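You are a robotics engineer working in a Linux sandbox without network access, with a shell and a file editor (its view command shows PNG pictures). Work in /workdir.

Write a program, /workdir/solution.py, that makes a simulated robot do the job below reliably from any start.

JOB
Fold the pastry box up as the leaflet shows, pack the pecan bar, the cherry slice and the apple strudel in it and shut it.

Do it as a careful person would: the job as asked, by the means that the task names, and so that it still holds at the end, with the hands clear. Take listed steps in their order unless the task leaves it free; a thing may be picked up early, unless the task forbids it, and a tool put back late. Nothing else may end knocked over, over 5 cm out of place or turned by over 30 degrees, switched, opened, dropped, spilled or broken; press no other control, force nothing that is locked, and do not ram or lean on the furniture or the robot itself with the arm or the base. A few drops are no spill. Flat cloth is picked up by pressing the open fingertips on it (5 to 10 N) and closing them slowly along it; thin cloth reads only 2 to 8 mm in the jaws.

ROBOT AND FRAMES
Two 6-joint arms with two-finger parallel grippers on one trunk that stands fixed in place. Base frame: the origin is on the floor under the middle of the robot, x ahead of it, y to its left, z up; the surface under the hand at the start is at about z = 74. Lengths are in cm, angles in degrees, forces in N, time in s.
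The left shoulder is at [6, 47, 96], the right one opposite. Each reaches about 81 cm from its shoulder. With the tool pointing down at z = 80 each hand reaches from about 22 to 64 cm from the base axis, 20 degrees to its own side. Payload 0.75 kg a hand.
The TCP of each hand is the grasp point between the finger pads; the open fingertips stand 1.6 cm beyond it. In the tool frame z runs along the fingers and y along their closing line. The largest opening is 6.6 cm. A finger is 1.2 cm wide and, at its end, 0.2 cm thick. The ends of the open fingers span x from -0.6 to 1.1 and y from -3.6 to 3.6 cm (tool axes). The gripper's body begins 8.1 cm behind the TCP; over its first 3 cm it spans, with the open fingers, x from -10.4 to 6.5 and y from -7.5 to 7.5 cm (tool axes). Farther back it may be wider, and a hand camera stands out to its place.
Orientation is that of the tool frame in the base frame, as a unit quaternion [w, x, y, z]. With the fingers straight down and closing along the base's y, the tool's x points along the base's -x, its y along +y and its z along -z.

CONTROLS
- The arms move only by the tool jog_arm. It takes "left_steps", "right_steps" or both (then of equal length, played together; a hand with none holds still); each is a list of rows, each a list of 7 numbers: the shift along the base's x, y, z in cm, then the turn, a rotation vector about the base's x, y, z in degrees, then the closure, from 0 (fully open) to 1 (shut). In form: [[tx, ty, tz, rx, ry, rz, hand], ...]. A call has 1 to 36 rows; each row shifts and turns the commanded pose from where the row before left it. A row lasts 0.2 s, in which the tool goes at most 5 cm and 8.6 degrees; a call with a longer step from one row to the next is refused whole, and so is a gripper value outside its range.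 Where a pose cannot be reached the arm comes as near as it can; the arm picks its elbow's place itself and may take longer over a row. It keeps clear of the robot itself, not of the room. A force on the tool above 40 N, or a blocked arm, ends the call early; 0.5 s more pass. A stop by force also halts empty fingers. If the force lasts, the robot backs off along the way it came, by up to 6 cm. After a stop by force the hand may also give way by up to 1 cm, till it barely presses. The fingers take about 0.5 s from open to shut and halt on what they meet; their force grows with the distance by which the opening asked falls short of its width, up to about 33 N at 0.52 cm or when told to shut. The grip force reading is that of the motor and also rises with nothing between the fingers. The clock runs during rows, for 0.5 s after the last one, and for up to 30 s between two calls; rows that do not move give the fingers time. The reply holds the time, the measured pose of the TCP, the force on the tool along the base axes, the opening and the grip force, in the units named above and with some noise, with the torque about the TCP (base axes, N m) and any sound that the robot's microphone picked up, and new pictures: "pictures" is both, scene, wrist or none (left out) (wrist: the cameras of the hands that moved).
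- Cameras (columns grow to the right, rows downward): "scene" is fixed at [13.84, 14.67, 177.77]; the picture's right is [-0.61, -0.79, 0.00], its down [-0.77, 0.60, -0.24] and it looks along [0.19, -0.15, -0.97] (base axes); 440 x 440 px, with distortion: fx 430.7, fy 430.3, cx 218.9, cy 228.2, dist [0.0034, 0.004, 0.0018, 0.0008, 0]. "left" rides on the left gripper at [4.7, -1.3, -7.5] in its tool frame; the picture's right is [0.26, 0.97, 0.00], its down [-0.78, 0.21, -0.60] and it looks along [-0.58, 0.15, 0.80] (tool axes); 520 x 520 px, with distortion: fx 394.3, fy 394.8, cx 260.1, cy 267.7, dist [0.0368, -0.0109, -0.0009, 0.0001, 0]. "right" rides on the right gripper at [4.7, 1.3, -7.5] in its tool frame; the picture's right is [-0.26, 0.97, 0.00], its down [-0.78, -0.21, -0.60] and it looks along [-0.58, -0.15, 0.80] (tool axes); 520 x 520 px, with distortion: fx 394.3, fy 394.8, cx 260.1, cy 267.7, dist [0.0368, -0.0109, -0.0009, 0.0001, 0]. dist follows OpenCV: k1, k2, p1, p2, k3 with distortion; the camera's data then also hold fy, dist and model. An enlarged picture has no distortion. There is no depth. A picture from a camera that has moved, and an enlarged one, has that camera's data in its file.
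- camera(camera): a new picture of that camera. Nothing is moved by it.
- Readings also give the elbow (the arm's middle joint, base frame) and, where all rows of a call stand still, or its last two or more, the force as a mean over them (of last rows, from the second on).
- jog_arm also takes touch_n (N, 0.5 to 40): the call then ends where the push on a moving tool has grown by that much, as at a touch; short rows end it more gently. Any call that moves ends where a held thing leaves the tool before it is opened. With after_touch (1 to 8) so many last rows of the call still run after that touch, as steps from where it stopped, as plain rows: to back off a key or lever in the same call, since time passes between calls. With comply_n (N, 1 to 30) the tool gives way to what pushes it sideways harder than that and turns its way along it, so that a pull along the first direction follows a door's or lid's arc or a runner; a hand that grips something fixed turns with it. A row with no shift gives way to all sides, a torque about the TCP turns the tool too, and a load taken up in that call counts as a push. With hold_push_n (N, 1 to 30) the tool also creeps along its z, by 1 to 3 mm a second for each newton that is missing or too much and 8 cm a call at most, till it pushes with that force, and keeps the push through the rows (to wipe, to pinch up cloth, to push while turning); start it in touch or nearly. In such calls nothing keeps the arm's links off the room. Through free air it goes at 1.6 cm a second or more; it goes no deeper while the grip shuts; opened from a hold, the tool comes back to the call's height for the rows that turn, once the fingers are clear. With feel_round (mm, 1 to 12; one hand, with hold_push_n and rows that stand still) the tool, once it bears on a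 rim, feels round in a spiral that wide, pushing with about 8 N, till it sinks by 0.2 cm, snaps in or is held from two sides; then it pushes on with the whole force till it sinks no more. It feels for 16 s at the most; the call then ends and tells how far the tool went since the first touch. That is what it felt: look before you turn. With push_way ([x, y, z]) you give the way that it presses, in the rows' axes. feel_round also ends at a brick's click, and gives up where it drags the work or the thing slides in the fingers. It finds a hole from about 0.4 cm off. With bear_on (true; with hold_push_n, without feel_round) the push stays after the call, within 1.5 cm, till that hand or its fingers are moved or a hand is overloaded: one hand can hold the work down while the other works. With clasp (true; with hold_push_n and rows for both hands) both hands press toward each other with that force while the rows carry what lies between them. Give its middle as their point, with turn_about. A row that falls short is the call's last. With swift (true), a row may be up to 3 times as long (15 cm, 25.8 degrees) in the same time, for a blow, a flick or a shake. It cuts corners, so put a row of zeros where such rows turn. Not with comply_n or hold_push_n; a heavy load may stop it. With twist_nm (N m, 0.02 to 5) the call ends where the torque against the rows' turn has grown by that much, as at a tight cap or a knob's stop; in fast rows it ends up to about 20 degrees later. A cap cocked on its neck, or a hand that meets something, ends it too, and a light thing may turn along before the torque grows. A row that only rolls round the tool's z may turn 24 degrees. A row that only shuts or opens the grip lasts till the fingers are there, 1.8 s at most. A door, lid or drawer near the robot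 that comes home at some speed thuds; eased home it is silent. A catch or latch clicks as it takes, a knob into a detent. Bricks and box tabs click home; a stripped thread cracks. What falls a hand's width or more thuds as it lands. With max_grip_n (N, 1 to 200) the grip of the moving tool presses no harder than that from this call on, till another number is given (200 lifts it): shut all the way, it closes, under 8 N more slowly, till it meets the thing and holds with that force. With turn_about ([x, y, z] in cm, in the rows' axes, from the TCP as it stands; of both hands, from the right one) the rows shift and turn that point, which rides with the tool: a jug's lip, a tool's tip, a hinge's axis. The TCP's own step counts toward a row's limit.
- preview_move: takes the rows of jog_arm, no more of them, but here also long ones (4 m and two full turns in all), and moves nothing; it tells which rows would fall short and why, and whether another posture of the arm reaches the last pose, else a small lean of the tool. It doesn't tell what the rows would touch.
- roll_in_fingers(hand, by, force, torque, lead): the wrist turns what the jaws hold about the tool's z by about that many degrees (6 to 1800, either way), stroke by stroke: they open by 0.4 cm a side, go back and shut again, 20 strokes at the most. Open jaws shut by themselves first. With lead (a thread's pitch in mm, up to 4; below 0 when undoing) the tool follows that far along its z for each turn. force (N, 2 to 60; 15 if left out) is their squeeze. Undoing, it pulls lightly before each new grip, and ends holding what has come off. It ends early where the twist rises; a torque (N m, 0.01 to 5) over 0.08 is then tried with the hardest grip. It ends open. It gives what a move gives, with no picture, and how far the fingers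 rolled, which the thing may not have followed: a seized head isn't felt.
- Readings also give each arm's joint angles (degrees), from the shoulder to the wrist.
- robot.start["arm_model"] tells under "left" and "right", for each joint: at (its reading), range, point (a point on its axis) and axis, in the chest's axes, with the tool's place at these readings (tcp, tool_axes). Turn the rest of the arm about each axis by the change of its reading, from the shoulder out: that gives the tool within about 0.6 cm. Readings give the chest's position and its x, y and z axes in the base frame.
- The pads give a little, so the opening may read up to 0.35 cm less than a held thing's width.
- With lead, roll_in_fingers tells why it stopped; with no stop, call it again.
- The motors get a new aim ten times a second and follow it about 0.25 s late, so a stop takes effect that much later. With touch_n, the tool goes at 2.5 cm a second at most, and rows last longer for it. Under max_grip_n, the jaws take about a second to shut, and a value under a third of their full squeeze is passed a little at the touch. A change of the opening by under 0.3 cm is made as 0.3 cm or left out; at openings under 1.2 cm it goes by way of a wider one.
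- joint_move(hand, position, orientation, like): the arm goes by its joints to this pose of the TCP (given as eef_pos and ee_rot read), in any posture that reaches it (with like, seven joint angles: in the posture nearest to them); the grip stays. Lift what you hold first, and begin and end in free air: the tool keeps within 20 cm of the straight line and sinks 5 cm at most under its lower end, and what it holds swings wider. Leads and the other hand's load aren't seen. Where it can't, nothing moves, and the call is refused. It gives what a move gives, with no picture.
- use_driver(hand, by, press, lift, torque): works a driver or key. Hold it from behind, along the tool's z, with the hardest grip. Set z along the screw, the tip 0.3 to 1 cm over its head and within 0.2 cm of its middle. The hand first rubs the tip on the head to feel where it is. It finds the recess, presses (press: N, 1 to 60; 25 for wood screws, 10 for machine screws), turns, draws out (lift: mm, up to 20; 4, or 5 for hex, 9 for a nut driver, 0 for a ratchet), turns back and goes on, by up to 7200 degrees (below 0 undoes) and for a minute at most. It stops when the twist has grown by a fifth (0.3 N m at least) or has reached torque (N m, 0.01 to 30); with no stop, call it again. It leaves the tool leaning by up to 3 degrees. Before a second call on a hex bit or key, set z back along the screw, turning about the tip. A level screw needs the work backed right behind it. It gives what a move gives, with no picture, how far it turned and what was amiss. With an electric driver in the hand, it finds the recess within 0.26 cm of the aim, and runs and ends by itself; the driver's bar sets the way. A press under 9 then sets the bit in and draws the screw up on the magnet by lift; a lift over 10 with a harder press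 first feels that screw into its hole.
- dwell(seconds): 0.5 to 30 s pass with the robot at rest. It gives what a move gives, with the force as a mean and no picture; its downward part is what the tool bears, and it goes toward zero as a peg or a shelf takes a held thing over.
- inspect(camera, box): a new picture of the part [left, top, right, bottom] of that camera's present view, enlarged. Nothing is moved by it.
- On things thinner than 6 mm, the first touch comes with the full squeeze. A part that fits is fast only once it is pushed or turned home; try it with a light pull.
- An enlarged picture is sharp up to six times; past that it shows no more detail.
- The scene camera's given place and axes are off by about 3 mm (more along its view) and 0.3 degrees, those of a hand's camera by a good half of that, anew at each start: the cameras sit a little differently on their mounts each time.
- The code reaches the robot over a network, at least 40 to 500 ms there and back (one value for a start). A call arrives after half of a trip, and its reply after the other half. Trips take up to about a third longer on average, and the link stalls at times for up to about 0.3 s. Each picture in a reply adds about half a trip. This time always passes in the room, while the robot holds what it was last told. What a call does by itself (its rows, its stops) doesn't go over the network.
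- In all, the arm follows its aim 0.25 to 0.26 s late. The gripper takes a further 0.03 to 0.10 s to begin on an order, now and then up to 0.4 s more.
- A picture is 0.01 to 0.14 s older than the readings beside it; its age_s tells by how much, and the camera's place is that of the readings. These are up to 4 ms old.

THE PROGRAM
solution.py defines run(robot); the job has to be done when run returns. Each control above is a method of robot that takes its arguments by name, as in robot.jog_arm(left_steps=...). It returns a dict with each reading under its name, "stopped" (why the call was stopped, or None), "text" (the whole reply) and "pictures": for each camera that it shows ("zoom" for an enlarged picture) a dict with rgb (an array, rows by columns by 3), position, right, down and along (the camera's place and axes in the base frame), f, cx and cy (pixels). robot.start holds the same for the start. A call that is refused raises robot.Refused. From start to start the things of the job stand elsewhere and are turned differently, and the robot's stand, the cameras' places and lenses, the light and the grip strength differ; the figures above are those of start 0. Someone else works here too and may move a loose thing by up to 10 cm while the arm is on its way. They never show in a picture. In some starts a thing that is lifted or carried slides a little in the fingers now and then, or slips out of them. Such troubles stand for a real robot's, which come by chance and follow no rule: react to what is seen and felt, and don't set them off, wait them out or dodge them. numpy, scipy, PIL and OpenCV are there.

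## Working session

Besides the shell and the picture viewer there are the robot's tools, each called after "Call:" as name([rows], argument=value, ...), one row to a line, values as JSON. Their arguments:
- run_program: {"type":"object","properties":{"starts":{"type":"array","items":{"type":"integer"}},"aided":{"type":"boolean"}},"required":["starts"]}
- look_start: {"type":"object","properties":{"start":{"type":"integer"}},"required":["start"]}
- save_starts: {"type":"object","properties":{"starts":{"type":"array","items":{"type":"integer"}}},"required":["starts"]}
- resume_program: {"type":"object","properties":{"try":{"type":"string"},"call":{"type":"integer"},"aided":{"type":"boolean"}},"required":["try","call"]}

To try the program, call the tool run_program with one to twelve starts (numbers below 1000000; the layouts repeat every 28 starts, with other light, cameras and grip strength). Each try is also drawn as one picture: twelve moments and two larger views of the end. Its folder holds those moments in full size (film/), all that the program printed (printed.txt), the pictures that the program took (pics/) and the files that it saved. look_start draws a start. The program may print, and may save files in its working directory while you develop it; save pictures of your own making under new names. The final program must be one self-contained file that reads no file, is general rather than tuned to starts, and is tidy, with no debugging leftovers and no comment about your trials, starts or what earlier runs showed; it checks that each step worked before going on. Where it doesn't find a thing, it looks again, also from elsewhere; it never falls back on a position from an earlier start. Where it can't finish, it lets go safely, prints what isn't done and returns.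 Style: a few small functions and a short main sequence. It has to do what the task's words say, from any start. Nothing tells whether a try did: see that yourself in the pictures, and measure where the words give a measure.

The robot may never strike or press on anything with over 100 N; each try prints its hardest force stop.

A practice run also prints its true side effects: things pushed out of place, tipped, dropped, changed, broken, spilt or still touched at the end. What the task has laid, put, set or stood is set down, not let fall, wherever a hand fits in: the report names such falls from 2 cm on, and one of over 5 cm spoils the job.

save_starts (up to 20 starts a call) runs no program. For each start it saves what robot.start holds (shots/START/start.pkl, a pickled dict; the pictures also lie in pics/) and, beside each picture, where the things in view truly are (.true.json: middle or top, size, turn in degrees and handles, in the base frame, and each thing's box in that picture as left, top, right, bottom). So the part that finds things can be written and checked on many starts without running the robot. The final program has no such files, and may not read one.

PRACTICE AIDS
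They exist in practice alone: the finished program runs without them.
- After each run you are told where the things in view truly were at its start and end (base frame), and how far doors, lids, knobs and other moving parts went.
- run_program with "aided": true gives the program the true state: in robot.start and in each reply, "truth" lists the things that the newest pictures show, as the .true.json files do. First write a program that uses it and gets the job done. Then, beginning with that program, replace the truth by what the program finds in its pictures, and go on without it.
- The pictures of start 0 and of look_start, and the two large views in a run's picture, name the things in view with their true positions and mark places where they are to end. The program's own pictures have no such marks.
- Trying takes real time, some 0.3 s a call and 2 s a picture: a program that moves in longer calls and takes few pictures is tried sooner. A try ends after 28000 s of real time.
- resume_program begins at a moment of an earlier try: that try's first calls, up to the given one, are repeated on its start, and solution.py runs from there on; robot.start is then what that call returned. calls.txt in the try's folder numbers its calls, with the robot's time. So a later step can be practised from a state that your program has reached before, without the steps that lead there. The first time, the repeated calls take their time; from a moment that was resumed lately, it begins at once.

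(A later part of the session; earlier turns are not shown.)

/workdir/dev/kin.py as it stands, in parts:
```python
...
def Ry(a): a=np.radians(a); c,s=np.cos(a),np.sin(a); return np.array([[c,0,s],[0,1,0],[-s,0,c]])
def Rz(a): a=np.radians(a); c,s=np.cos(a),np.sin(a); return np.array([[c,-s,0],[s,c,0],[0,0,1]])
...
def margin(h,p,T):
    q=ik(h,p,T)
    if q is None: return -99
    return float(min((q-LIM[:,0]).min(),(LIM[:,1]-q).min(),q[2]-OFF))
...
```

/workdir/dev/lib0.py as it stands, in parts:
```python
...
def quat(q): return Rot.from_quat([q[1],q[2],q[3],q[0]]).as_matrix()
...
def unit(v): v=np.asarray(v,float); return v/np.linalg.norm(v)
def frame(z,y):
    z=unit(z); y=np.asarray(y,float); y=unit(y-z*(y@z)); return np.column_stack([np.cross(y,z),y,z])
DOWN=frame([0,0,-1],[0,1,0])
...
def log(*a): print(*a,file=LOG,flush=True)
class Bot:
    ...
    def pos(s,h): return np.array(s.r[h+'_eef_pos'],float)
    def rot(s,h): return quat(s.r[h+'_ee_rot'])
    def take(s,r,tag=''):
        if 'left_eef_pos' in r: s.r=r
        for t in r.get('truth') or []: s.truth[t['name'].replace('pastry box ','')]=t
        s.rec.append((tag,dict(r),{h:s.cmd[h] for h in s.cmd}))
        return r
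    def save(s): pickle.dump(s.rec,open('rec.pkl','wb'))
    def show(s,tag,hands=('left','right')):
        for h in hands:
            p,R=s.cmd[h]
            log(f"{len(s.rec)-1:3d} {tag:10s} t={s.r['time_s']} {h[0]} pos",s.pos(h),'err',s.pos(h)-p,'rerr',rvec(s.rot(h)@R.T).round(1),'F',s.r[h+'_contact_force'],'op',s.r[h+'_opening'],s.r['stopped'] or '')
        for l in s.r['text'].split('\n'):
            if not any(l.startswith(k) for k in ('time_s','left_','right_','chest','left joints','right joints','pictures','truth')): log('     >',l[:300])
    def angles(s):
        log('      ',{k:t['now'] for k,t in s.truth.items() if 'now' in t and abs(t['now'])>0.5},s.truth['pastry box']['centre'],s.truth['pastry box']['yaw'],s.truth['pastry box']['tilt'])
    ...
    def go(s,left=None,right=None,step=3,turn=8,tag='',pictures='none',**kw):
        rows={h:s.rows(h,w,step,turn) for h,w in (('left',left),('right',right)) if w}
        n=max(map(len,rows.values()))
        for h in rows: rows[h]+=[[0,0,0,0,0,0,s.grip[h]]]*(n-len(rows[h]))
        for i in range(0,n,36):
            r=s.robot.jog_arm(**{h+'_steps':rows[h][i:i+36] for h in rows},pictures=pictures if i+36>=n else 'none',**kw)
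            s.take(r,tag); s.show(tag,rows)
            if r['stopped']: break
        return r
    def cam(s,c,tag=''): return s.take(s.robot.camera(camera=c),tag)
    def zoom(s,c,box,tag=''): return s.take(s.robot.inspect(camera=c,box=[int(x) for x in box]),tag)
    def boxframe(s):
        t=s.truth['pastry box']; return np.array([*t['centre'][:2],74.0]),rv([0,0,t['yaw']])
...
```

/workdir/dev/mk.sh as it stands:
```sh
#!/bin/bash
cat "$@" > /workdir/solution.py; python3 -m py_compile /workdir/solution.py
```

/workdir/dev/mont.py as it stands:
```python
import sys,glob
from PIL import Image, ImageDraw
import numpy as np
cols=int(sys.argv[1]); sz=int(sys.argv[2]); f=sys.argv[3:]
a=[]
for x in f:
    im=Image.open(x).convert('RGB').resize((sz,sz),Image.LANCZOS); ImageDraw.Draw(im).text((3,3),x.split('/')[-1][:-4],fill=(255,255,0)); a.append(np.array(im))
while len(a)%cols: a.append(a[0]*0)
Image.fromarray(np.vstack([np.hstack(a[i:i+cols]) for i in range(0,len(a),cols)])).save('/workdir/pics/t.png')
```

Call:
run_program(starts=[26], aided=true)

```text
start 26: the program ran to its end; ended at 22 s after 15 calls; force stops 0; side effects: none; picture: runs/007_start26/film.png
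truly, at the start (base frame, cm): pastry box middle [46.4, 1.3, 74.1], turned 0.0 degrees; pecan bar middle [56.6, -30.7, 75.6], turned 162.0 degrees; pastry box inside top [46.4, 1.5, 74.3], turned 0.0 degrees; cherry slice middle [49.5, -28.5, 75.5], turned 162.0 degrees; apple strudel middle [42.4, -26.4, 75.8], turned 160.0 degrees; pastry box left side middle [35.7, 1.3, 74.1], turned to 0.0 degrees (shut 90.0, open 0.0); pastry box left back ear middle [35.8, 12.4, 74.1], turned to 0.0 degrees (shut 90.0, open 0.0); pastry box back wall middle [46.4, 12.5, 74.1], turned to -0.0 degrees (shut 90.0, open 0.0); pastry box left front ear middle [35.8, -10.1, 74.1], turned to -0.0 degrees (shut 90.0, open 0.0); pastry box left lid wing middle [36.7, 23.5, 74.1], turned to 0.0 degrees (shut 90.0, open 0.0); pastry box front wall middle [46.4, -9.8, 74.1], turned to -0.0 degrees (shut 90.0, open 0.0); baking tray middle [49.5, -28.5, 74.5], turned 163.0 degrees; pastry box wall top middle [46.4, -12.4, 74.1], turned to -0.0 degrees (shut 90.0, open 0.0); pastry box lid middle [46.4, 23.2, 74.1], turned to 0.0 degrees (shut 90.0, open 0.0); pastry box right side middle [57.1, 1.3, 74.1], turned to 0.0 degrees (shut 90.0, open 0.0); pastry box inner wall middle [46.4, -15.0, 74.1], turned to -0.0 degrees (shut 90.0, open 0.0)
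truly, at the end (base frame, cm): pastry box middle [46.4, 1.3, 74.1], turned 0.0 degrees; pecan bar middle [56.6, -30.7, 75.6], turned 162.0 degrees; pastry box inside top [46.4, 1.5, 74.3], turned 0.0 degrees; cherry slice middle [49.5, -28.5, 75.5], turned 162.0 degrees; apple strudel middle [42.4, -26.4, 75.8], turned 160.0 degrees; pastry box inner wall middle [46.4, -15.0, 74.1], turned to -0.0 degrees (shut 90.0, open 0.0); pastry box wall top middle [46.4, -12.4, 74.1], turned to -0.0 degrees (shut 90.0, open 0.0); pastry box front wall middle [46.4, -9.8, 74.1], turned to -0.0 degrees (shut 90.0, open 0.0); pastry box left front ear middle [35.8, -10.1, 74.1], turned to -0.0 degrees (shut 90.0, open 0.0); pastry box right front ear middle [57.1, -10.1, 74.1], turned to -0.0 degrees (shut 90.0, open 0.0); baking tray middle [49.5, -28.5, 74.5], turned 163.0 degrees; pastry box left side middle [35.7, 1.3, 74.1], turned to 0.0 degrees (shut 90.0, open 0.0); pastry box left lid wing middle [36.7, 23.5, 74.1], turned to 0.0 degrees (shut 90.0, open 0.0); pastry box right side middle [57.1, 1.3, 74.1], turned to 0.0 degrees (shut 90.0, open 0.0); pastry box left back ear middle [35.8, 12.4, 74.1], turned to 0.0 degrees (shut 90.0, open 0.0); pastry box lid middle [46.4, 23.2, 74.1], turned to 0.0 degrees (shut 90.0, open 0.0)
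truly, parts that move: pastry box left side turns from 90 (shut) to 0 (open) degrees: 0 at the start, 0 to 0 on the way, 0 at the end; pastry box left back ear turns from 90 (shut) to 0 (open) degrees: 0 at the start, 0 to 0 on the way, 0 at the end; pastry box back wall turns from 90 (shut) to 0 (open) degrees: -0 at the start, -0 to -0 on the way, -0 at the end; pastry box left front ear turns from 90 (shut) to 0 (open) degrees: -0 at the start, -0 to -0 on the way, -0 at the end; pastry box left lid wing turns from 90 (shut) to 0 (open) degrees: 0 at the start, 0 to 0 on the way, 0 at the end; pastry box front wall turns from 90 (shut) to 0 (open) degrees: -0 at the start, -0 to -0 on the way, -0 at the end; pastry box wall top turns from 90 (shut) to 0 (open) degrees: -0 at the start, -0 to -0 on the way, -0 at the end; pastry box lid turns from 90 (shut) to 0 (open) degrees: 0 at the start, 0 to 0 on the way, 0 at the end
```

```bash
cd /workdir; cut -c1-200 runs/007_start26/log.txt;  python3 dev/mont.py 4 440 $(ls runs/007_start26/pics/*.png | tail -n +4)
```

```text
  1            t=1.9 r pos [ 30.09 -30.   100.06] err [0.09 0.   0.06] rerr [-0.5  0.2 -0.1] F [6.9, 4.1, 1.8] op 6.6 
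-99
  2 top        t=3.1 l pos [ 36.51   2.35 100.68] err [-7.5  11.64  7.65] rerr [ -3.5 -11.1  31.2] F [-4.5, 7.7, -1.9] op 6.6 
     > left hand out of reach, approached as far as the arm can: row 2 (row 2: the arm is stretched; short by 1.5 cm and 3.0 degrees)
-99
  4 top        t=5.5 l pos [ 38.52  17.76 102.13] err [-7.03 11.49  7.12] rerr [  1.2 -12.5  30.9] F [9.6, -8.5, 2.9] op 6.6 
19.15543123673531
  6 top        t=8.0 l pos [ 39.45  33.55 102.6 ] err [-7.19 11.38  7.59] rerr [  5.1 -11.4  30.2] F [10.2, -3.6, 2.1] op 6.6 
{"pastry box": {"name": "pastry box", "centre": [46.4, 1.3, 74.1], "size": [16.8, 17.8, 0.3], "yaw": 0.0, "tilt": 0, "foot_top_z": [74.0, 74.3]}, "pecan bar": {"name": "pecan bar", "centre": [56.6, -3
  8            t=11.6 l pos [ 37.68  19.84 100.4 ] err [-7.32 11.84  8.4 ] rerr [-11.4  15.2  27.8] F [-0.8, 0.4, 2.8] op 6.6 
  8            t=11.6 r pos [ 44.72 -14.53  91.78] err [-0.28 -0.53 -0.22] rerr [ 0.2  1.2 -0.5] F [-10.2, -7.9, -1.7] op 6.6 
  9            t=15.0 r pos [ 44.85 -14.32  91.78] err [-0.15 -0.32 -0.22] rerr [-0.3  0.  -0.1] F [-7.9, -7.0, -1.7] op 6.6 
 11            t=17.3 r pos [ 44.84 -14.3   91.76] err [-0.16 -0.3  -0.24] rerr [-0.5  0.  -0.2] F [-3.9, -2.7, 1.2] op 0.0 
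 13            t=20.8 r pos [ 44.83 -14.36  91.81] err [-0.17 -0.36 -0.19] rerr [-1.7  0.4 -0. ] F [-9.6, -9.3, -2.9] op 0.0 
```

View /workdir/pics/t.png

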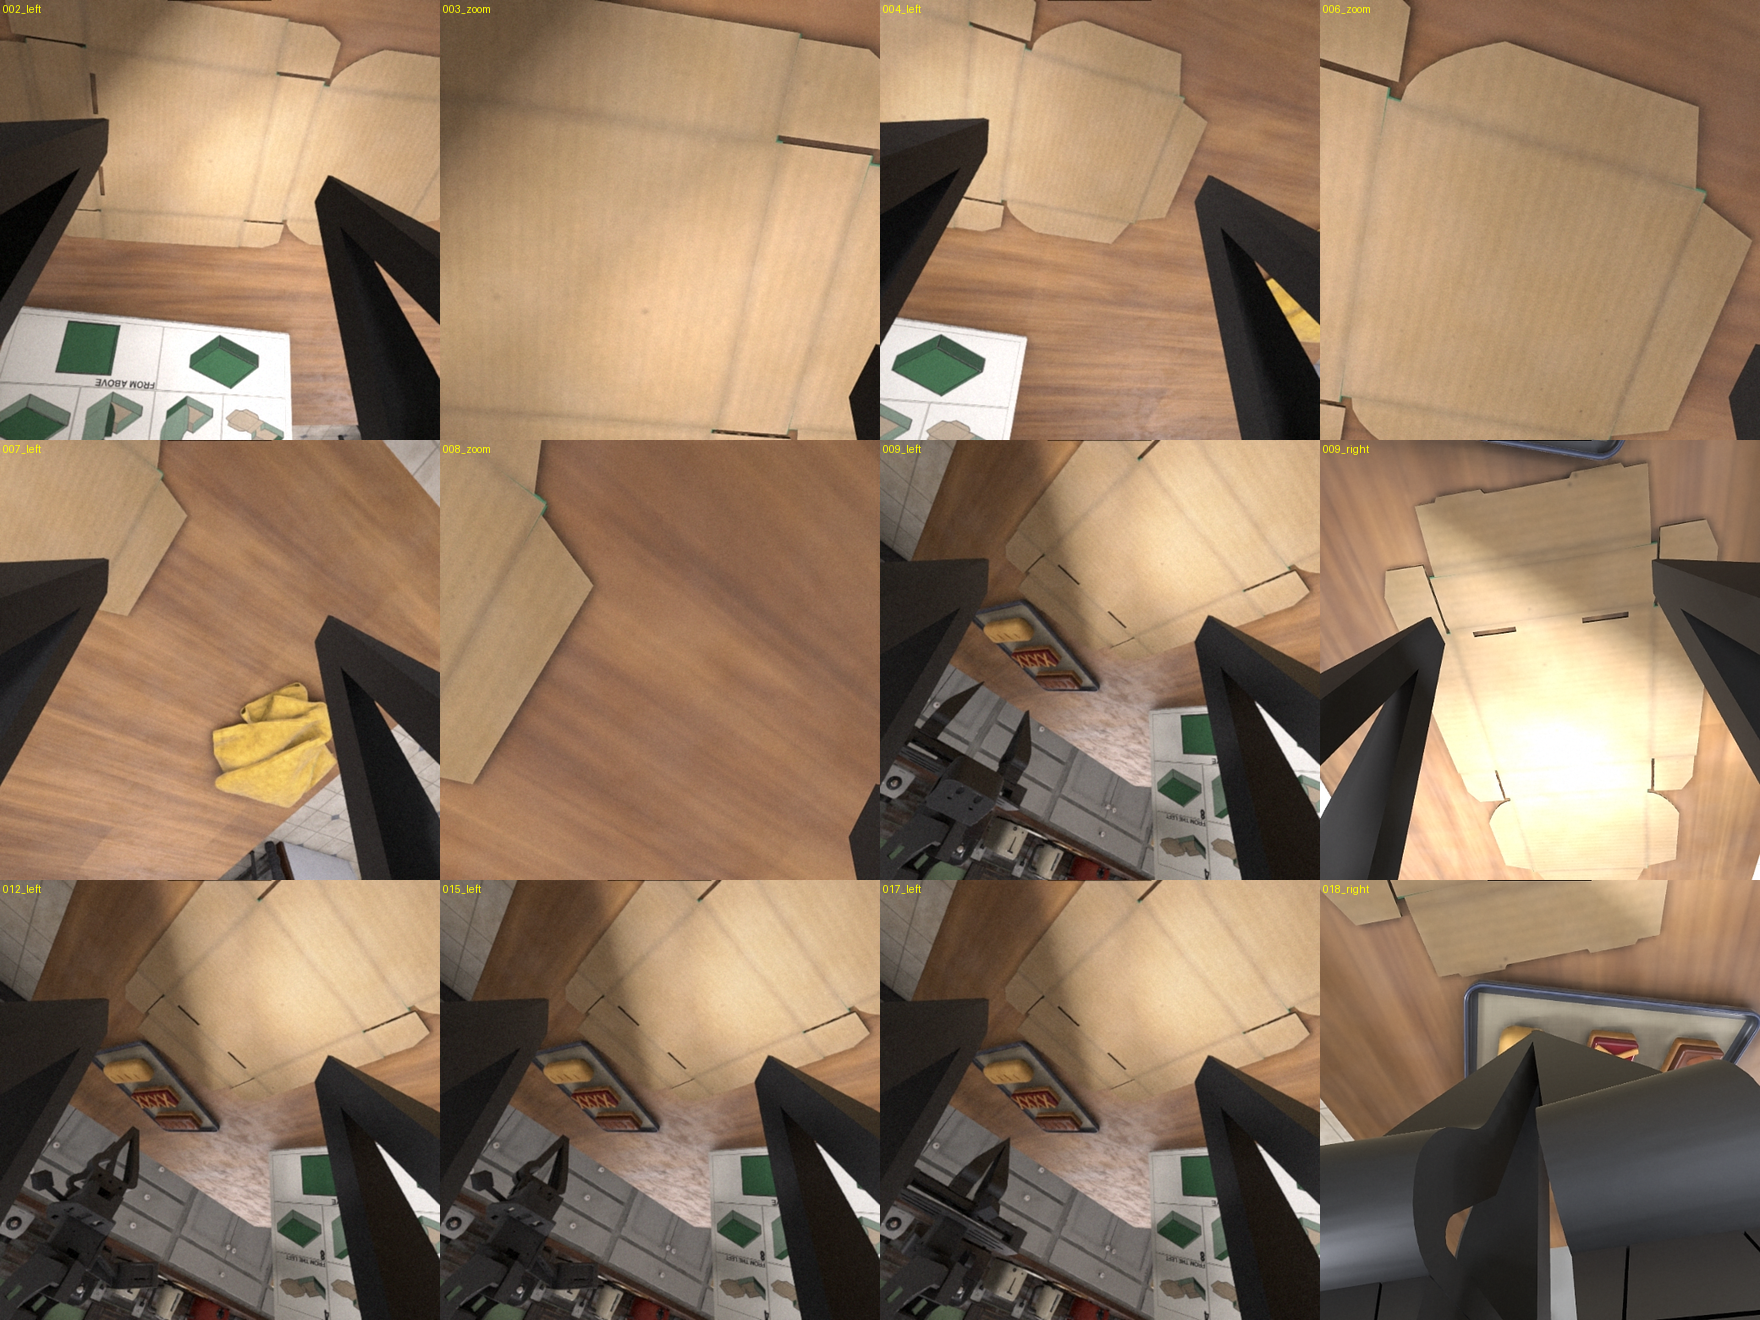

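```bash
cd /workdir/dev; cat > t.py <<'E'
import os; os.chdir('/tmp')
exec(open('/workdir/dev/lib0.py').read()); exec(open('/workdir/dev/kin.py').read())
from collections import defaultdict
D=defaultdict(list)
def add(th):
    b=th['pastry box']; c=np.array(b['centre'])
    num=0
    ax=[(np.array(t['axis'])) for n,t in th.items() if n=='pastry box back wall']
    R=Rz(b['yaw'])
    for n,t in th.items():
        if 'pivot' in t:
            D[n].append(np.r_[R.T@(np.array(t['centre'])-c),R.T@(np.array(t['pivot'])-c),R.T@t['axis'],R.T@(np.array(t.get('handles',[c])[0])-c)])
for i in range(28):
    th={}
    for c in ['scene','left','right']:
        for t in json.load(open(f'/workdir/shots/{i}/pics/000_{c}.true.json'))['things']: th[t['name']]=t
    add(th)
for r in ['006_start26','007_start26']:
    th={}
    for tag,r,c in pickle.load(open(f'/workdir/runs/{r}/rec.pkl','rb')):
        for t in r.get('truth') or []: th[t['name']]=t
    add(th)
for n in sorted(D): 
    m=np.mean(D[n],0); print(f'{n[11:]:18s}',len(D[n]),'c',m[:2],'piv',m[3:6],'ax',m[6:8],'h',m[9:11])
rec=pickle.load(open(f'/workdir/runs/007_start26/rec.pkl','rb'))
for i,(tag,r,c) in enumerate(rec): print(i,tag,list(r.get('pictures',{}).keys()),[k for k in r if k not in rec[0][1]], len(r))
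print({k:v for k,v in rec[3][1]['pictures']['zoom'].items() if k!='rgb'})
E
python3 t.py
```

```text
back wall          30 c [-0.02 11.17] piv [-0.01  8.91  0.  ] ax [1. 0.] h [0. 0.]
front wall         30 c [  0.01 -11.16] piv [-0.  -8.9  0. ] ax [-1. -0.] h [0. 0.]
inner wall         30 c [  0.01 -16.31] piv [  0.   -14.09   0.  ] ax [-1. -0.] h [  0.02 -17.71]
left back ear      30 c [-10.65  11.11] piv [-10.74   8.57   0.  ] ax [1. 0.] h [-9.74 13.02]
left front ear     28 c [-10.65 -11.43] piv [-10.72  -8.57   0.  ] ax [-1. -0.] h [ -9.72 -13.65]
left lid wing      13 c [-9.73 22.14] piv [-7.99 21.84  0.  ] ax [-0.  1.] h [-10.89  23.14]
left side          30 c [-10.67  -0.01] piv [-8.41 -0.    0.  ] ax [-0.  1.] h [0. 0.]
lid                10 c [-0.04 21.87] piv [-0.03 13.43  0.  ] ax [1. 0.] h [0. 0.]
lid flap           2 c [ 0.  32.1] piv [ 0.  30.2  0. ] ax [1. 0.] h [ 0.  33.1]
right back ear     21 c [10.63 11.13] piv [10.71  8.57  0.  ] ax [1. 0.] h [10.21 13.04]
right front ear    25 c [ 10.67 -11.43] piv [10.73 -8.56  0.  ] ax [-1. -0.] h [ 10.23 -13.63]
right lid wing     2 c [ 9.7 22.2] piv [ 7.9 21.9  0. ] ax [ 0. -1.] h [10.8 23.2]
right side         30 c [10.66  0.01] piv [8.4 0.  0. ] ax [ 0. -1.] h [0. 0.]
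wall top           30 c [  0.01 -13.75] piv [  0.01 -13.4    0.  ] ax [-1. -0.] h [0. 0.]
0 start ['scene', 'right', 'left'] [] 24
1  [] ["right joints allow a turn about the tool's z of"] 24
2 top ['left'] ['left hand out of reach, approached as far as the arm can', "left joints allow a turn about the tool's z of"] 25
3  ['zoom'] ['2.01 times; it has an f, cx and cy of its own'] 5
4 top ['left'] ["left joints allow a turn about the tool's z of"] 24
5  ['zoom'] ['2.01 times; it has an f, cx and cy of its own'] 5
6 top ['left'] ["left joints allow a turn about the tool's z of"] 24
7  ['zoom'] ['2.01 times; it has an f, cx and cy of its own'] 5
8  ['right', 'left'] ["left joints allow a turn about the tool's z of", "right joints allow a turn about the tool's z of"] 25
9  [] ["right joints allow a turn about the tool's z of"] 24
10  ['left'] ['taken'] 5
11  [] ['left_mean force', 'right_mean force', "right joints allow a turn about the tool's z of"] 26
12  ['left'] ['taken'] 5
13  [] ["right joints allow a turn about the tool's z of"] 24
14  ['left'] ['taken'] 5
15  ['right'] ['taken'] 5
{'position': array([ 32.12,   1.64, 108.53]), 'right': array([-0.11,  0.99,  0.03]), 'down': array([0.83, 0.07, 0.55]), 'along': array([ 0.55,  0.09, -0.83]), 'f': 791.6, 'cx': 260.1, 'cy': 527.9, 'age_s': 0.037}
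```

```bash
cd /workdir/dev; cat > tools.py <<'E'
import os; os.chdir('/tmp')
exec(open('/workdir/dev/lib0.py').read()); exec(open('/workdir/dev/kin.py').read())
os.chdir('/workdir')
from PIL import Image
import glob
def load(run): return pickle.load(open(glob.glob(f'/workdir/runs/{run}*')[0]+'/rec.pkl','rb'))
def KD(p): return np.array([[p['f'],0,p['cx']],[0,p.get('fy',p['f']),p['cy']],[0,0,1.]]),np.array(p.get('dist',np.zeros(5)),float)
def campose(p): return np.column_stack([p['right'],p['down'],p['along']]),np.array(p['position'])
def proj(p,P,pose=None):
    R,c=pose or campose(p); K,d=KD(p); Q=(np.asarray(P,float)-c)@R
    x,y=Q[...,0]/Q[...,2],Q[...,1]/Q[...,2]; r2=x*x+y*y; k=1+d[0]*r2+d[1]*r2*r2
    u=x*k+2*d[2]*x*y+d[3]*(r2+2*x*x); v=y*k+d[2]*(r2+2*y*y)+2*d[3]*x*y
    o=np.stack([K[0,0]*u+K[0,2],K[1,1]*v+K[1,2]],-1); o[(Q[...,2]<=0)|(r2>1.5)]=-1e4
    return o
def rect(p,c,R,xr,yr,s,z=0.3,pose=None):
    X,Y=np.meshgrid(np.arange(xr[0],xr[1],1/s),np.arange(yr[1],yr[0],-1/s))
    uv=proj(p,np.stack([X,Y,X*0+z],-1)@R.T+c,pose).astype('f4')
    return cv2.remap(p['rgb'],uv[...,0],uv[...,1],cv2.INTER_CUBIC)
def grid(im,xr,yr,s,st=2):
    im=im.copy()
    for x in range(int(np.ceil(xr[0]/st))*st,int(xr[1]),st):
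        for y in range(int(np.ceil(yr[0]/st))*st,int(yr[1]),st):
            cv2.circle(im,(int(round((x-xr[0])*s)),int(round((yr[1]-y)*s))),1,(0,0,255),-1)
        cv2.putText(im,str(x),(int((x-xr[0])*s)-5,10),0,.35,(0,0,255))
    for y in range(int(np.ceil(yr[0]/st))*st,int(yr[1]),st): cv2.putText(im,str(y),(0,int((yr[1]-y)*s)+4),0,.35,(0,0,255))
    return im
def out(im,name='t'): Image.fromarray(im).save(f'/workdir/pics/{name}.png')
E
cat > t.py <<'E'
exec(open('/workdir/dev/tools.py').read())
rec=load('007'); c=np.array([46.4,1.3,74]); R=np.eye(3)
xr,yr=(-16,16),(-22,38)
out(np.hstack([grid(rect(rec[i][1]['pictures'][n],c,R,xr,yr,16),xr,yr,16) for i,n in ((2,'left'),(4,'left'),(8,'right'))]))
E
python3 t.py
```

```text
(no output)
```

View /workdir/pics/t.png

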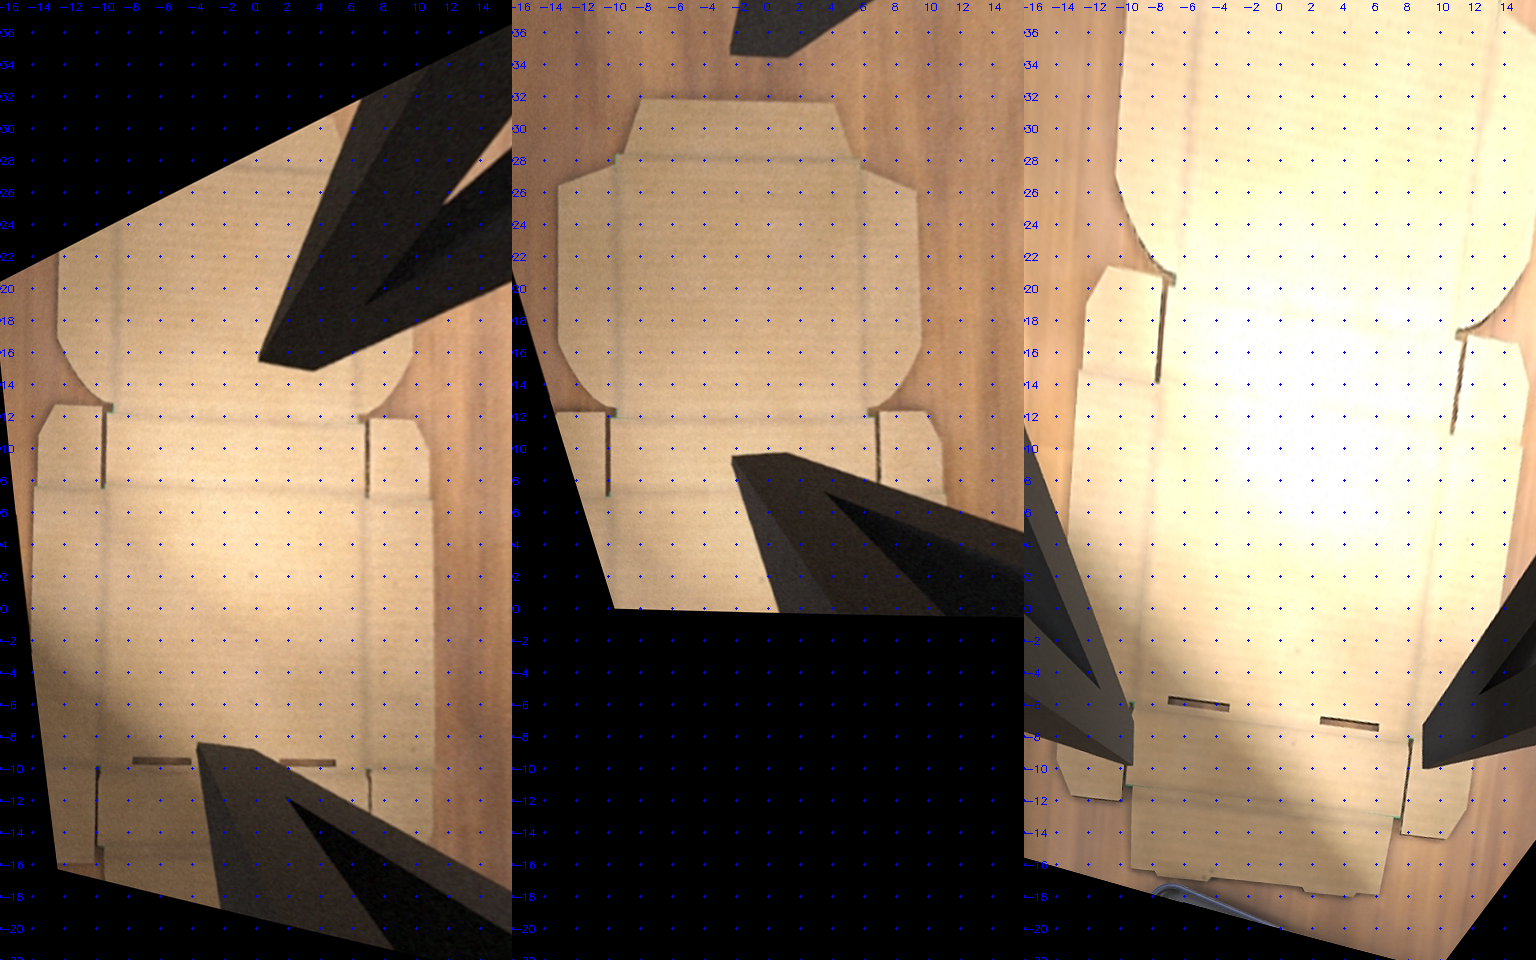

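```bash
cd /workdir/dev; cat >> kin.py <<'E'
def pproj(p,P):
    Q=(np.asarray(P,float)-p['position'])@np.column_stack([p['right'],p['down'],p['along']])
    return np.stack([p['f']*Q[...,0]/Q[...,2]+p['cx'],p.get('fy',p['f'])*Q[...,1]/Q[...,2]+p['cy']],-1)
def szoom(b,P,half,tag=''):
    p=b.robot.start['pictures']['scene'] if 'scene' in b.robot.start.get('pictures',{}) else b.cam('scene')['pictures']['scene']
    u=pproj(p,P); w=half*p['f']/np.linalg.norm(np.asarray(P)-p['position']); u=np.clip(u,w,440-w)
    return b.zoom('scene',[u[0]-w,u[1]-w,u[0]+w,u[1]+w],tag)
E
cat > e1.py <<'E'
def main(b):
    c,R=b.boxframe()
    b.go(left=[([25,55,100],DOWN)],right=[([28,-35,100],DOWN)])
    for y in (-12,2,14,27):
        for x in (-6.5,6.5): szoom(b,c+R@[x,y,0],9,'blank')
    s=b.robot.start['pictures']['scene']['position']
    P=np.array([36,25,100.])
    d=unit(s-P)
    b.go(left=[(P,DOWN)])
    z=np.array([0.6,-0.8,0]); z=unit(z-d*(z@d))
    for g in (0,1):
      for y in (np.cross(d,z),d):
        for sg in (1,-1):
            T=frame(z,sg*y)
            if margin('left',P+[8,-12,0],T)>3:
                b.go(left=[(P+[8,-12,0],T,g),(None,),(None,)])
                szoom(b,b.pos('left')-3*z,8,'grip'); szoom(b,b.pos('left')-8*z,16,'grip')
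                break
E
./mk.sh lib0.py kin.py e1.py
```

```text
(no output)
```

Call:
run_program(starts=[24], aided=true)

```text
start 24: the program ran to its end; ended at 29 s after 22 calls; force stops 0; side effects: none; picture: runs/008_start24/film.png
truly, at the start (base frame, cm): pastry box middle [49.0, 17.8, 74.1], turned -20.0 degrees; pecan bar middle [51.2, -32.5, 75.6], turned 116.0 degrees; pastry box inside top [49.1, 18.0, 74.3], turned -20.0 degrees; cherry slice middle [47.9, -25.9, 75.5], turned 116.0 degrees; apple strudel middle [44.5, -19.3, 75.8], turned 114.0 degrees; pastry box left front ear middle [35.1, 10.7, 74.1], turned to -0.0 degrees (shut 90.0, open 0.0); pastry box left side middle [39.0, 21.4, 74.1], turned to 0.0 degrees (shut 90.0, open 0.0); pastry box front wall middle [45.2, 7.3, 74.1], turned to -0.0 degrees (shut 90.0, open 0.0); pastry box wall top middle [44.3, 4.9, 74.1], turned to -0.0 degrees (shut 90.0, open 0.0); pastry box inner wall middle [43.5, 2.5, 74.1], turned to -0.0 degrees (shut 90.0, open 0.0); pastry box left back ear middle [42.8, 31.9, 74.1], turned to 0.0 degrees (shut 90.0, open 0.0); pastry box right front ear middle [55.2, 3.4, 74.1], turned to -0.0 degrees (shut 90.0, open 0.0); pastry box right side middle [59.1, 14.2, 74.1], turned to 0.0 degrees (shut 90.0, open 0.0); pastry box back wall middle [52.8, 28.3, 74.1], turned to -0.0 degrees (shut 90.0, open 0.0); pastry box right back ear middle [62.8, 24.6, 74.1], turned to 0.0 degrees (shut 90.0, open 0.0); baking tray middle [47.9, -25.9, 74.5], turned 117.0 degrees
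truly, at the end (base frame, cm): pastry box middle [49.0, 17.8, 74.1], turned -20.0 degrees; pecan bar middle [51.2, -32.5, 75.6], turned 116.0 degrees; pastry box inside top [49.1, 18.0, 74.3], turned -20.0 degrees; cherry slice middle [47.9, -25.9, 75.5], turned 116.0 degrees; apple strudel middle [44.5, -19.3, 75.8], turned 114.0 degrees; pastry box front wall middle [45.2, 7.3, 74.1], turned to -0.0 degrees (shut 90.0, open 0.0); pastry box wall top middle [44.3, 4.9, 74.1], turned to -0.0 degrees (shut 90.0, open 0.0); pastry box left front ear middle [35.1, 10.7, 74.1], turned to -0.0 degrees (shut 90.0, open 0.0); pastry box inner wall middle [43.5, 2.5, 74.1], turned to -0.0 degrees (shut 90.0, open 0.0); pastry box left side middle [39.0, 21.4, 74.1], turned to 0.0 degrees (shut 90.0, open 0.0); pastry box right front ear middle [55.2, 3.4, 74.1], turned to -0.0 degrees (shut 90.0, open 0.0); pastry box right side middle [59.1, 14.2, 74.1], turned to 0.0 degrees (shut 90.0, open 0.0); pastry box back wall middle [52.8, 28.3, 74.1], turned to -0.0 degrees (shut 90.0, open 0.0); pastry box left back ear middle [42.8, 31.9, 74.1], turned to 0.0 degrees (shut 90.0, open 0.0); baking tray middle [47.9, -25.9, 74.5], turned 117.0 degrees; pastry box right back ear middle [62.8, 24.6, 74.1], turned to 0.0 degrees (shut 90.0, open 0.0)
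truly, parts that move: pastry box left front ear turns from 90 (shut) to 0 (open) degrees: -0 at the start, -0 to -0 on the way, -0 at the end; pastry box left side turns from 90 (shut) to 0 (open) degrees: 0 at the start, 0 to 0 on the way, 0 at the end; pastry box front wall turns from 90 (shut) to 0 (open) degrees: -0 at the start, -0 to -0 on the way, -0 at the end; pastry box wall top turns from 90 (shut) to 0 (open) degrees: -0 at the start, -0 to -0 on the way, -0 at the end; pastry box inner wall turns from 90 (shut) to 0 (open) degrees: -0 at the start, -0 to -0 on the way, -0 at the end; pastry box left back ear turns from 90 (shut) to 0 (open) degrees: 0 at the start, 0 to 0 on the way, 0 at the end; pastry box right front ear turns from 90 (shut) to 0 (open) degrees: -0 at the start, -0 to -0 on the way, -0 at the end; pastry box right side turns from 90 (shut) to 0 (open) degrees: 0 at the start, 0 to 0 on the way, 0 at the end
```

```bash
cd /workdir/dev; cut -c1-200 ../runs/008*/log.txt; cat > t.py <<'E'
exec(open('/workdir/dev/tools.py').read())
rec=load('008'); c=np.array([49.0,17.8,74]); R=Rz(-20)
xr,yr=(-15,15),(-21,36); s=28
acc=None
for tag,r,_ in rec:
    if tag=='blank':
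        im=rect(r['pictures']['zoom'],c,R,xr,yr,s)
        m=cv2.erode((im.max(2)>0).astype('u1'),np.ones((7,7)))>0
        if acc is None: acc=im*0
        acc[m]=im[m]
g=grid(acc,xr,yr,s,1); h=g.shape[0]//2
out(np.hstack([g[:h],g[h:2*h]]),'blank'); np.save('/tmp/blank.npy',acc)
ims=[r['pictures']['zoom']['rgb'] for tag,r,_ in rec if tag=='grip']
ims=[np.clip(255*(i/255.)**0.6,0,255).astype('u1') for i in ims]
out(np.vstack([np.hstack(ims[0::2]),np.hstack(ims[1::2])]))
E
python3 t.py
```

```text
  1            t=3.6 l pos [ 25.09  54.86 100.32] err [ 0.09 -0.14  0.32] rerr [-1.1  0.1  0. ] F [2.8, 1.7, -1.5] op 6.59 
  1            t=3.6 r pos [ 28.09 -34.94 100.33] err [0.09 0.06 0.33] rerr [ 0.   0.6 -0.1] F [6.1, 4.2, 1.7] op 6.59 
 10            t=9.8 l pos [ 35.92  25.23 100.21] err [-0.08  0.23  0.21] rerr [-0.3 -0.2  0.1] F [-5.8, 3.8, -3.0] op 6.59 
 11            t=14.4 l pos [ 44.18  12.87 100.5 ] err [ 0.18 -0.13  0.5 ] rerr [1.  0.6 1.1] F [1.1, -0.8, 3.6] op 6.59 
 14            t=18.9 l pos [ 43.92  12.84 100.11] err [-0.08 -0.16  0.11] rerr [ 1.8  1.2 -0.8] F [-3.7, 2.2, 3.2] op 6.59 
 17            t=23.3 l pos [ 44.29  12.96 100.38] err [ 0.29 -0.04  0.38] rerr [1.  0.8 1.3] F [1.1, -0.4, 2.6] op 0.0 
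 20            t=27.7 l pos [ 43.91  12.87 100.04] err [-0.09 -0.13  0.04] rerr [ 1.9  1.3 -0.8] F [-4.2, 2.9, 2.7] op 0.0 
```

View /workdir/pics/blank.png

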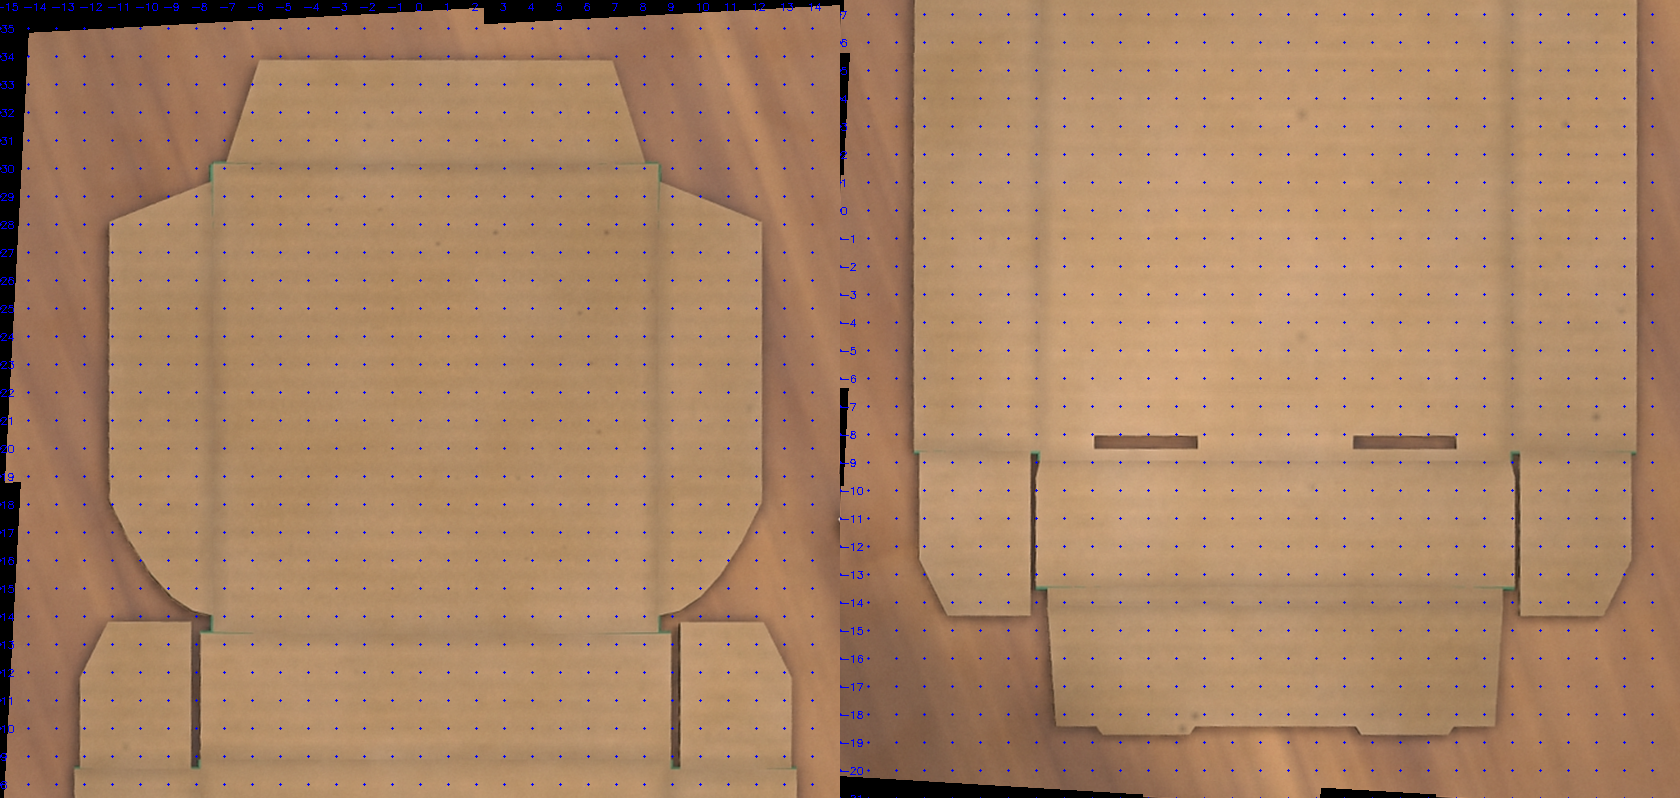

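View /workdir/pics/t.png

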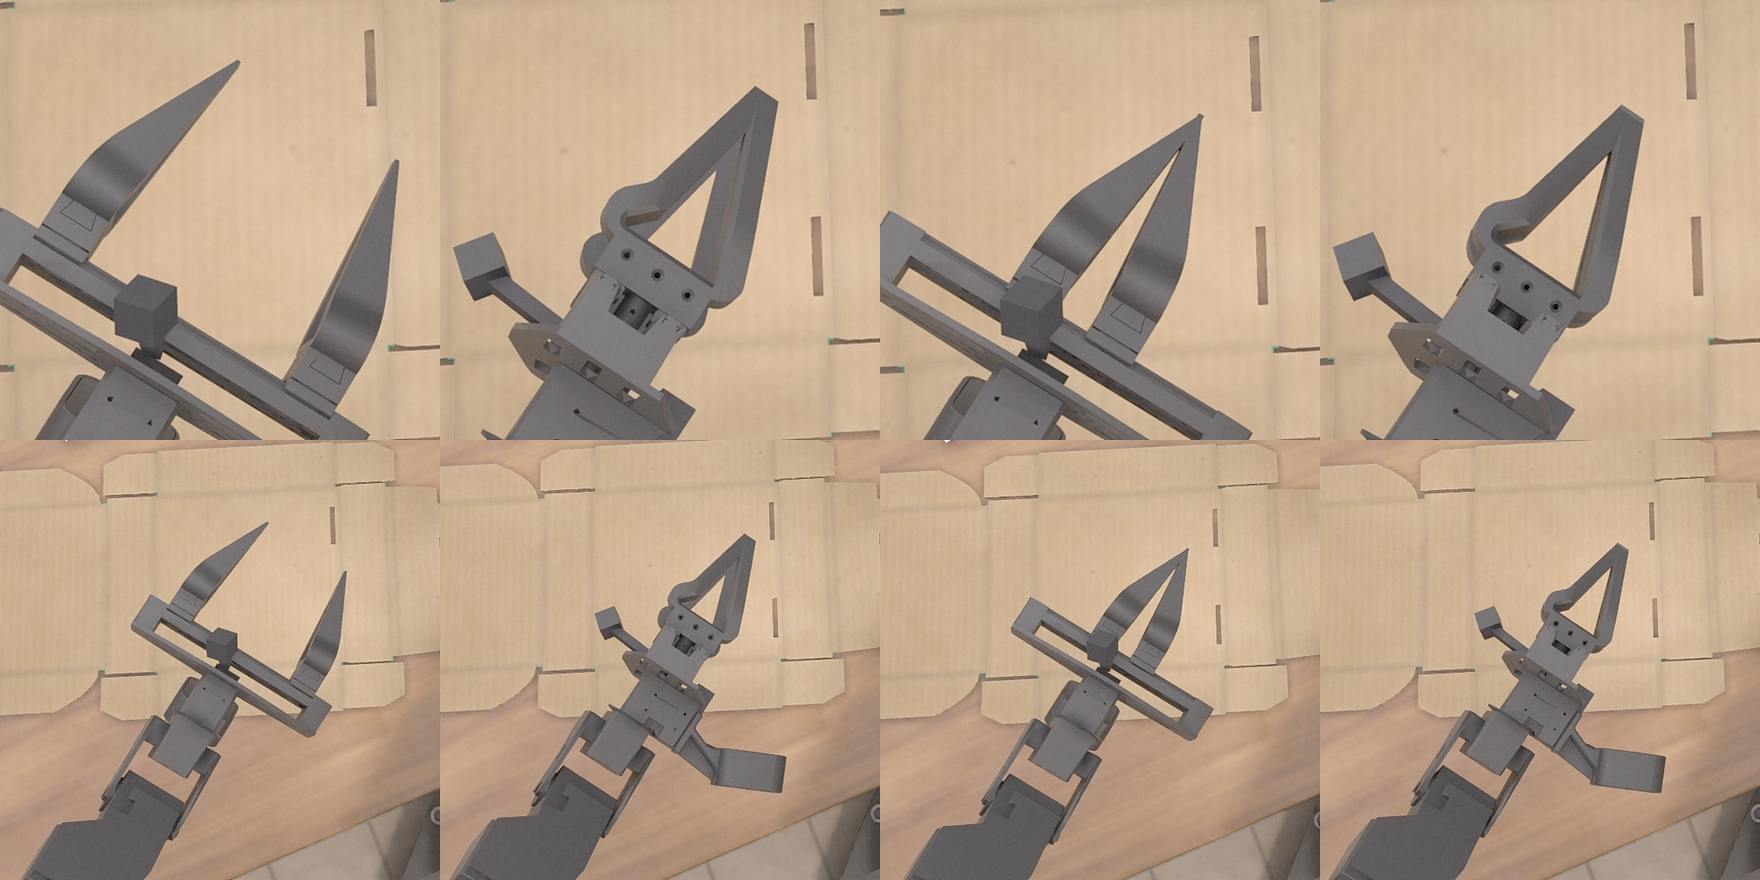

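```bash
cd /workdir/dev; cat > t.py <<'E'
exec(open('/workdir/dev/tools.py').read())
rec=load('007'); r=rec[2][1]; p=r['pictures']['left']
R,c=campose(p); T=quat(r['left_ee_rot']); Rc=T.T@R; cc=T.T@(c-r['left_eef_pos']); print(cc,Rc.T, repr(p['right'].tolist()), p['position'].tolist())
im=p['rgb']; out(np.hstack([cv2.resize(np.clip(255*(im[120:220,70:170]/255.)**.5,0,255).astype('u1'),(500,500),interpolation=cv2.INTER_CUBIC),cv2.resize(np.clip(255*(im[180:280,340:440]/255.)**.5,0,255).astype('u1'),(500,500),interpolation=cv2.INTER_CUBIC)]))
K,d=KD(p)
for uv,y in (((127.5,141),-3.3),((126,180),-3.3),((388,208),3.3),((372,238),3.3)):
    n=cv2.undistortPoints(np.array([[uv]],float),K,d)[0,0]; v=Rc@[*n,1]; print(cc+v*(y-cc[1])/v[1], cc+v*(1.6-cc[2])/v[2])
E
python3 t.py
```

```text
[ 4.72 -1.16 -7.51] [[ 0.26  0.97  0.  ]
 [-0.78  0.21 -0.6 ]
 [-0.58  0.15  0.8 ]] [-0.1105, 0.9931, 0.0374] [32.11, 1.65, 108.44]
[ 0.96 -3.3   1.48] [ 0.9  -3.33  1.6 ]
[-0.07 -3.3   1.57] [-0.08 -3.31  1.6 ]
[0.84 3.3  1.68] [0.87 3.26 1.6 ]
[-0.13  3.3   1.71] [-0.07  3.25  1.6 ]
```

View /workdir/pics/t.png

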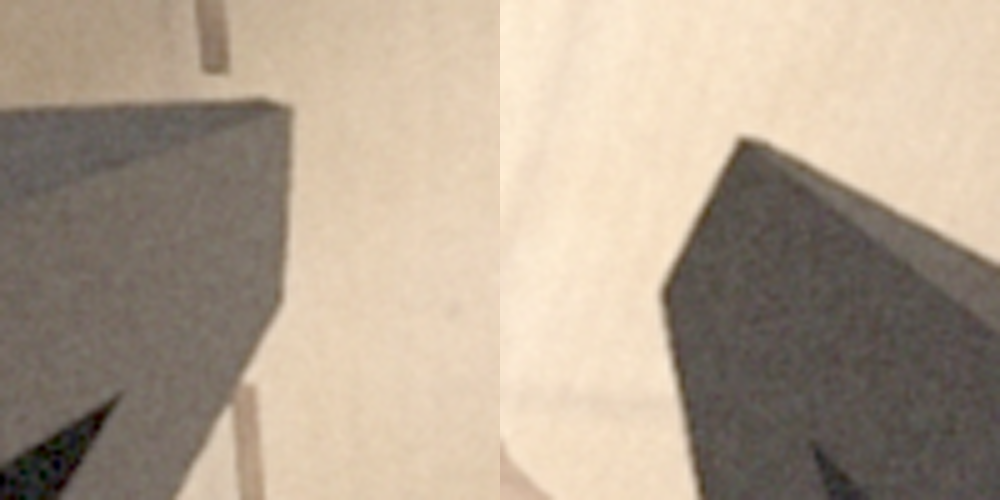

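```bash
cd /workdir/dev; python3 - <<'E'
s=open('lib0.py').read()
s=s.replace("""            if r['stopped']: break
""","""            if r['stopped'] or 'out of reach' in r['text']:
                for h in rows: s.cmd[h]=(s.pos(h),s.rot(h))
                break
""")
s=s.replace("""round(1),'F'""","""round(1),'F'""")
open('lib0.py','w').write(s)
E
cat >> kin.py <<'E'
def at(P,T,pt,g=None): return (np.asarray(P,float)-T@np.asarray(pt,float),T,g)
TIP=np.array([0.42,0,1.6])
def tip(side,op=6.6): return TIP+[0,side*op/2,0]
def wait(n): return [(None,)]*n
E
cat > e2.py <<'E'
def main(b):
    c,R=b.boxframe(); W=lambda x,y,z: c+R@[x,y,z]
    Tr=Rz(50)@Ry(-30)@DOWN
    Tl=Ry(-20)@frame([0,0,-1],[1,0,0])
    log(margin('right',*at(W(2,-4,0),Tr,TIP)[:2]),margin('left',*at(W(-15,3,0),Tl,tip(-1))[:2]))
    b.go(left=[at(W(-15,3,5),Tl,tip(-1))],right=[at(W(2,-4,4),Tr,TIP,1)],tag='above')
    b.go(right=[at(W(2,-4,-1.5),Tr,TIP,1)],step=0.3,touch_n=4,tag='touchR')
    b.go(right=wait(5),hold_push_n=6,bear_on=True,push_way=[0,0,-1],tag='bear')
    b.go(left=[at(W(-15,3,-1.5),Tl,tip(-1))],step=0.3,touch_n=3,tag='touchL',pictures='wrist')
    b.go(left=wait(3),tag='wait')
    p,T=b.cmd['left']
    for i in range(6):
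        b.go(left=[(p+[0.5*(i+1),0,-0.1],T)],step=0.25,tag='slide',pictures='wrist' if i in(3,5) else 'none'); b.angles()
    p,T=b.cmd['left']
    for d in ([0.1,0,0.7],[0.3,0,1.4],[0.8,0,2.1],[1.6,0,2.8],[2.8,0,3.3],[4.5,0,3.3]):
        b.go(left=[(p+d,T)],step=0.3,tag='lift',pictures='wrist'); b.angles()
    szoom(b,W(-5,0,3),15)
    b.go(left=[(p+[2,0,4],T),(p+[0,0,9],T)],tag='off',pictures='wrist'); b.angles()
    b.take(b.robot.dwell(seconds=10)); b.angles()
    szoom(b,W(-5,0,3),15)
E
./mk.sh lib0.py kin.py e2.py
```

```text
(no output)
```

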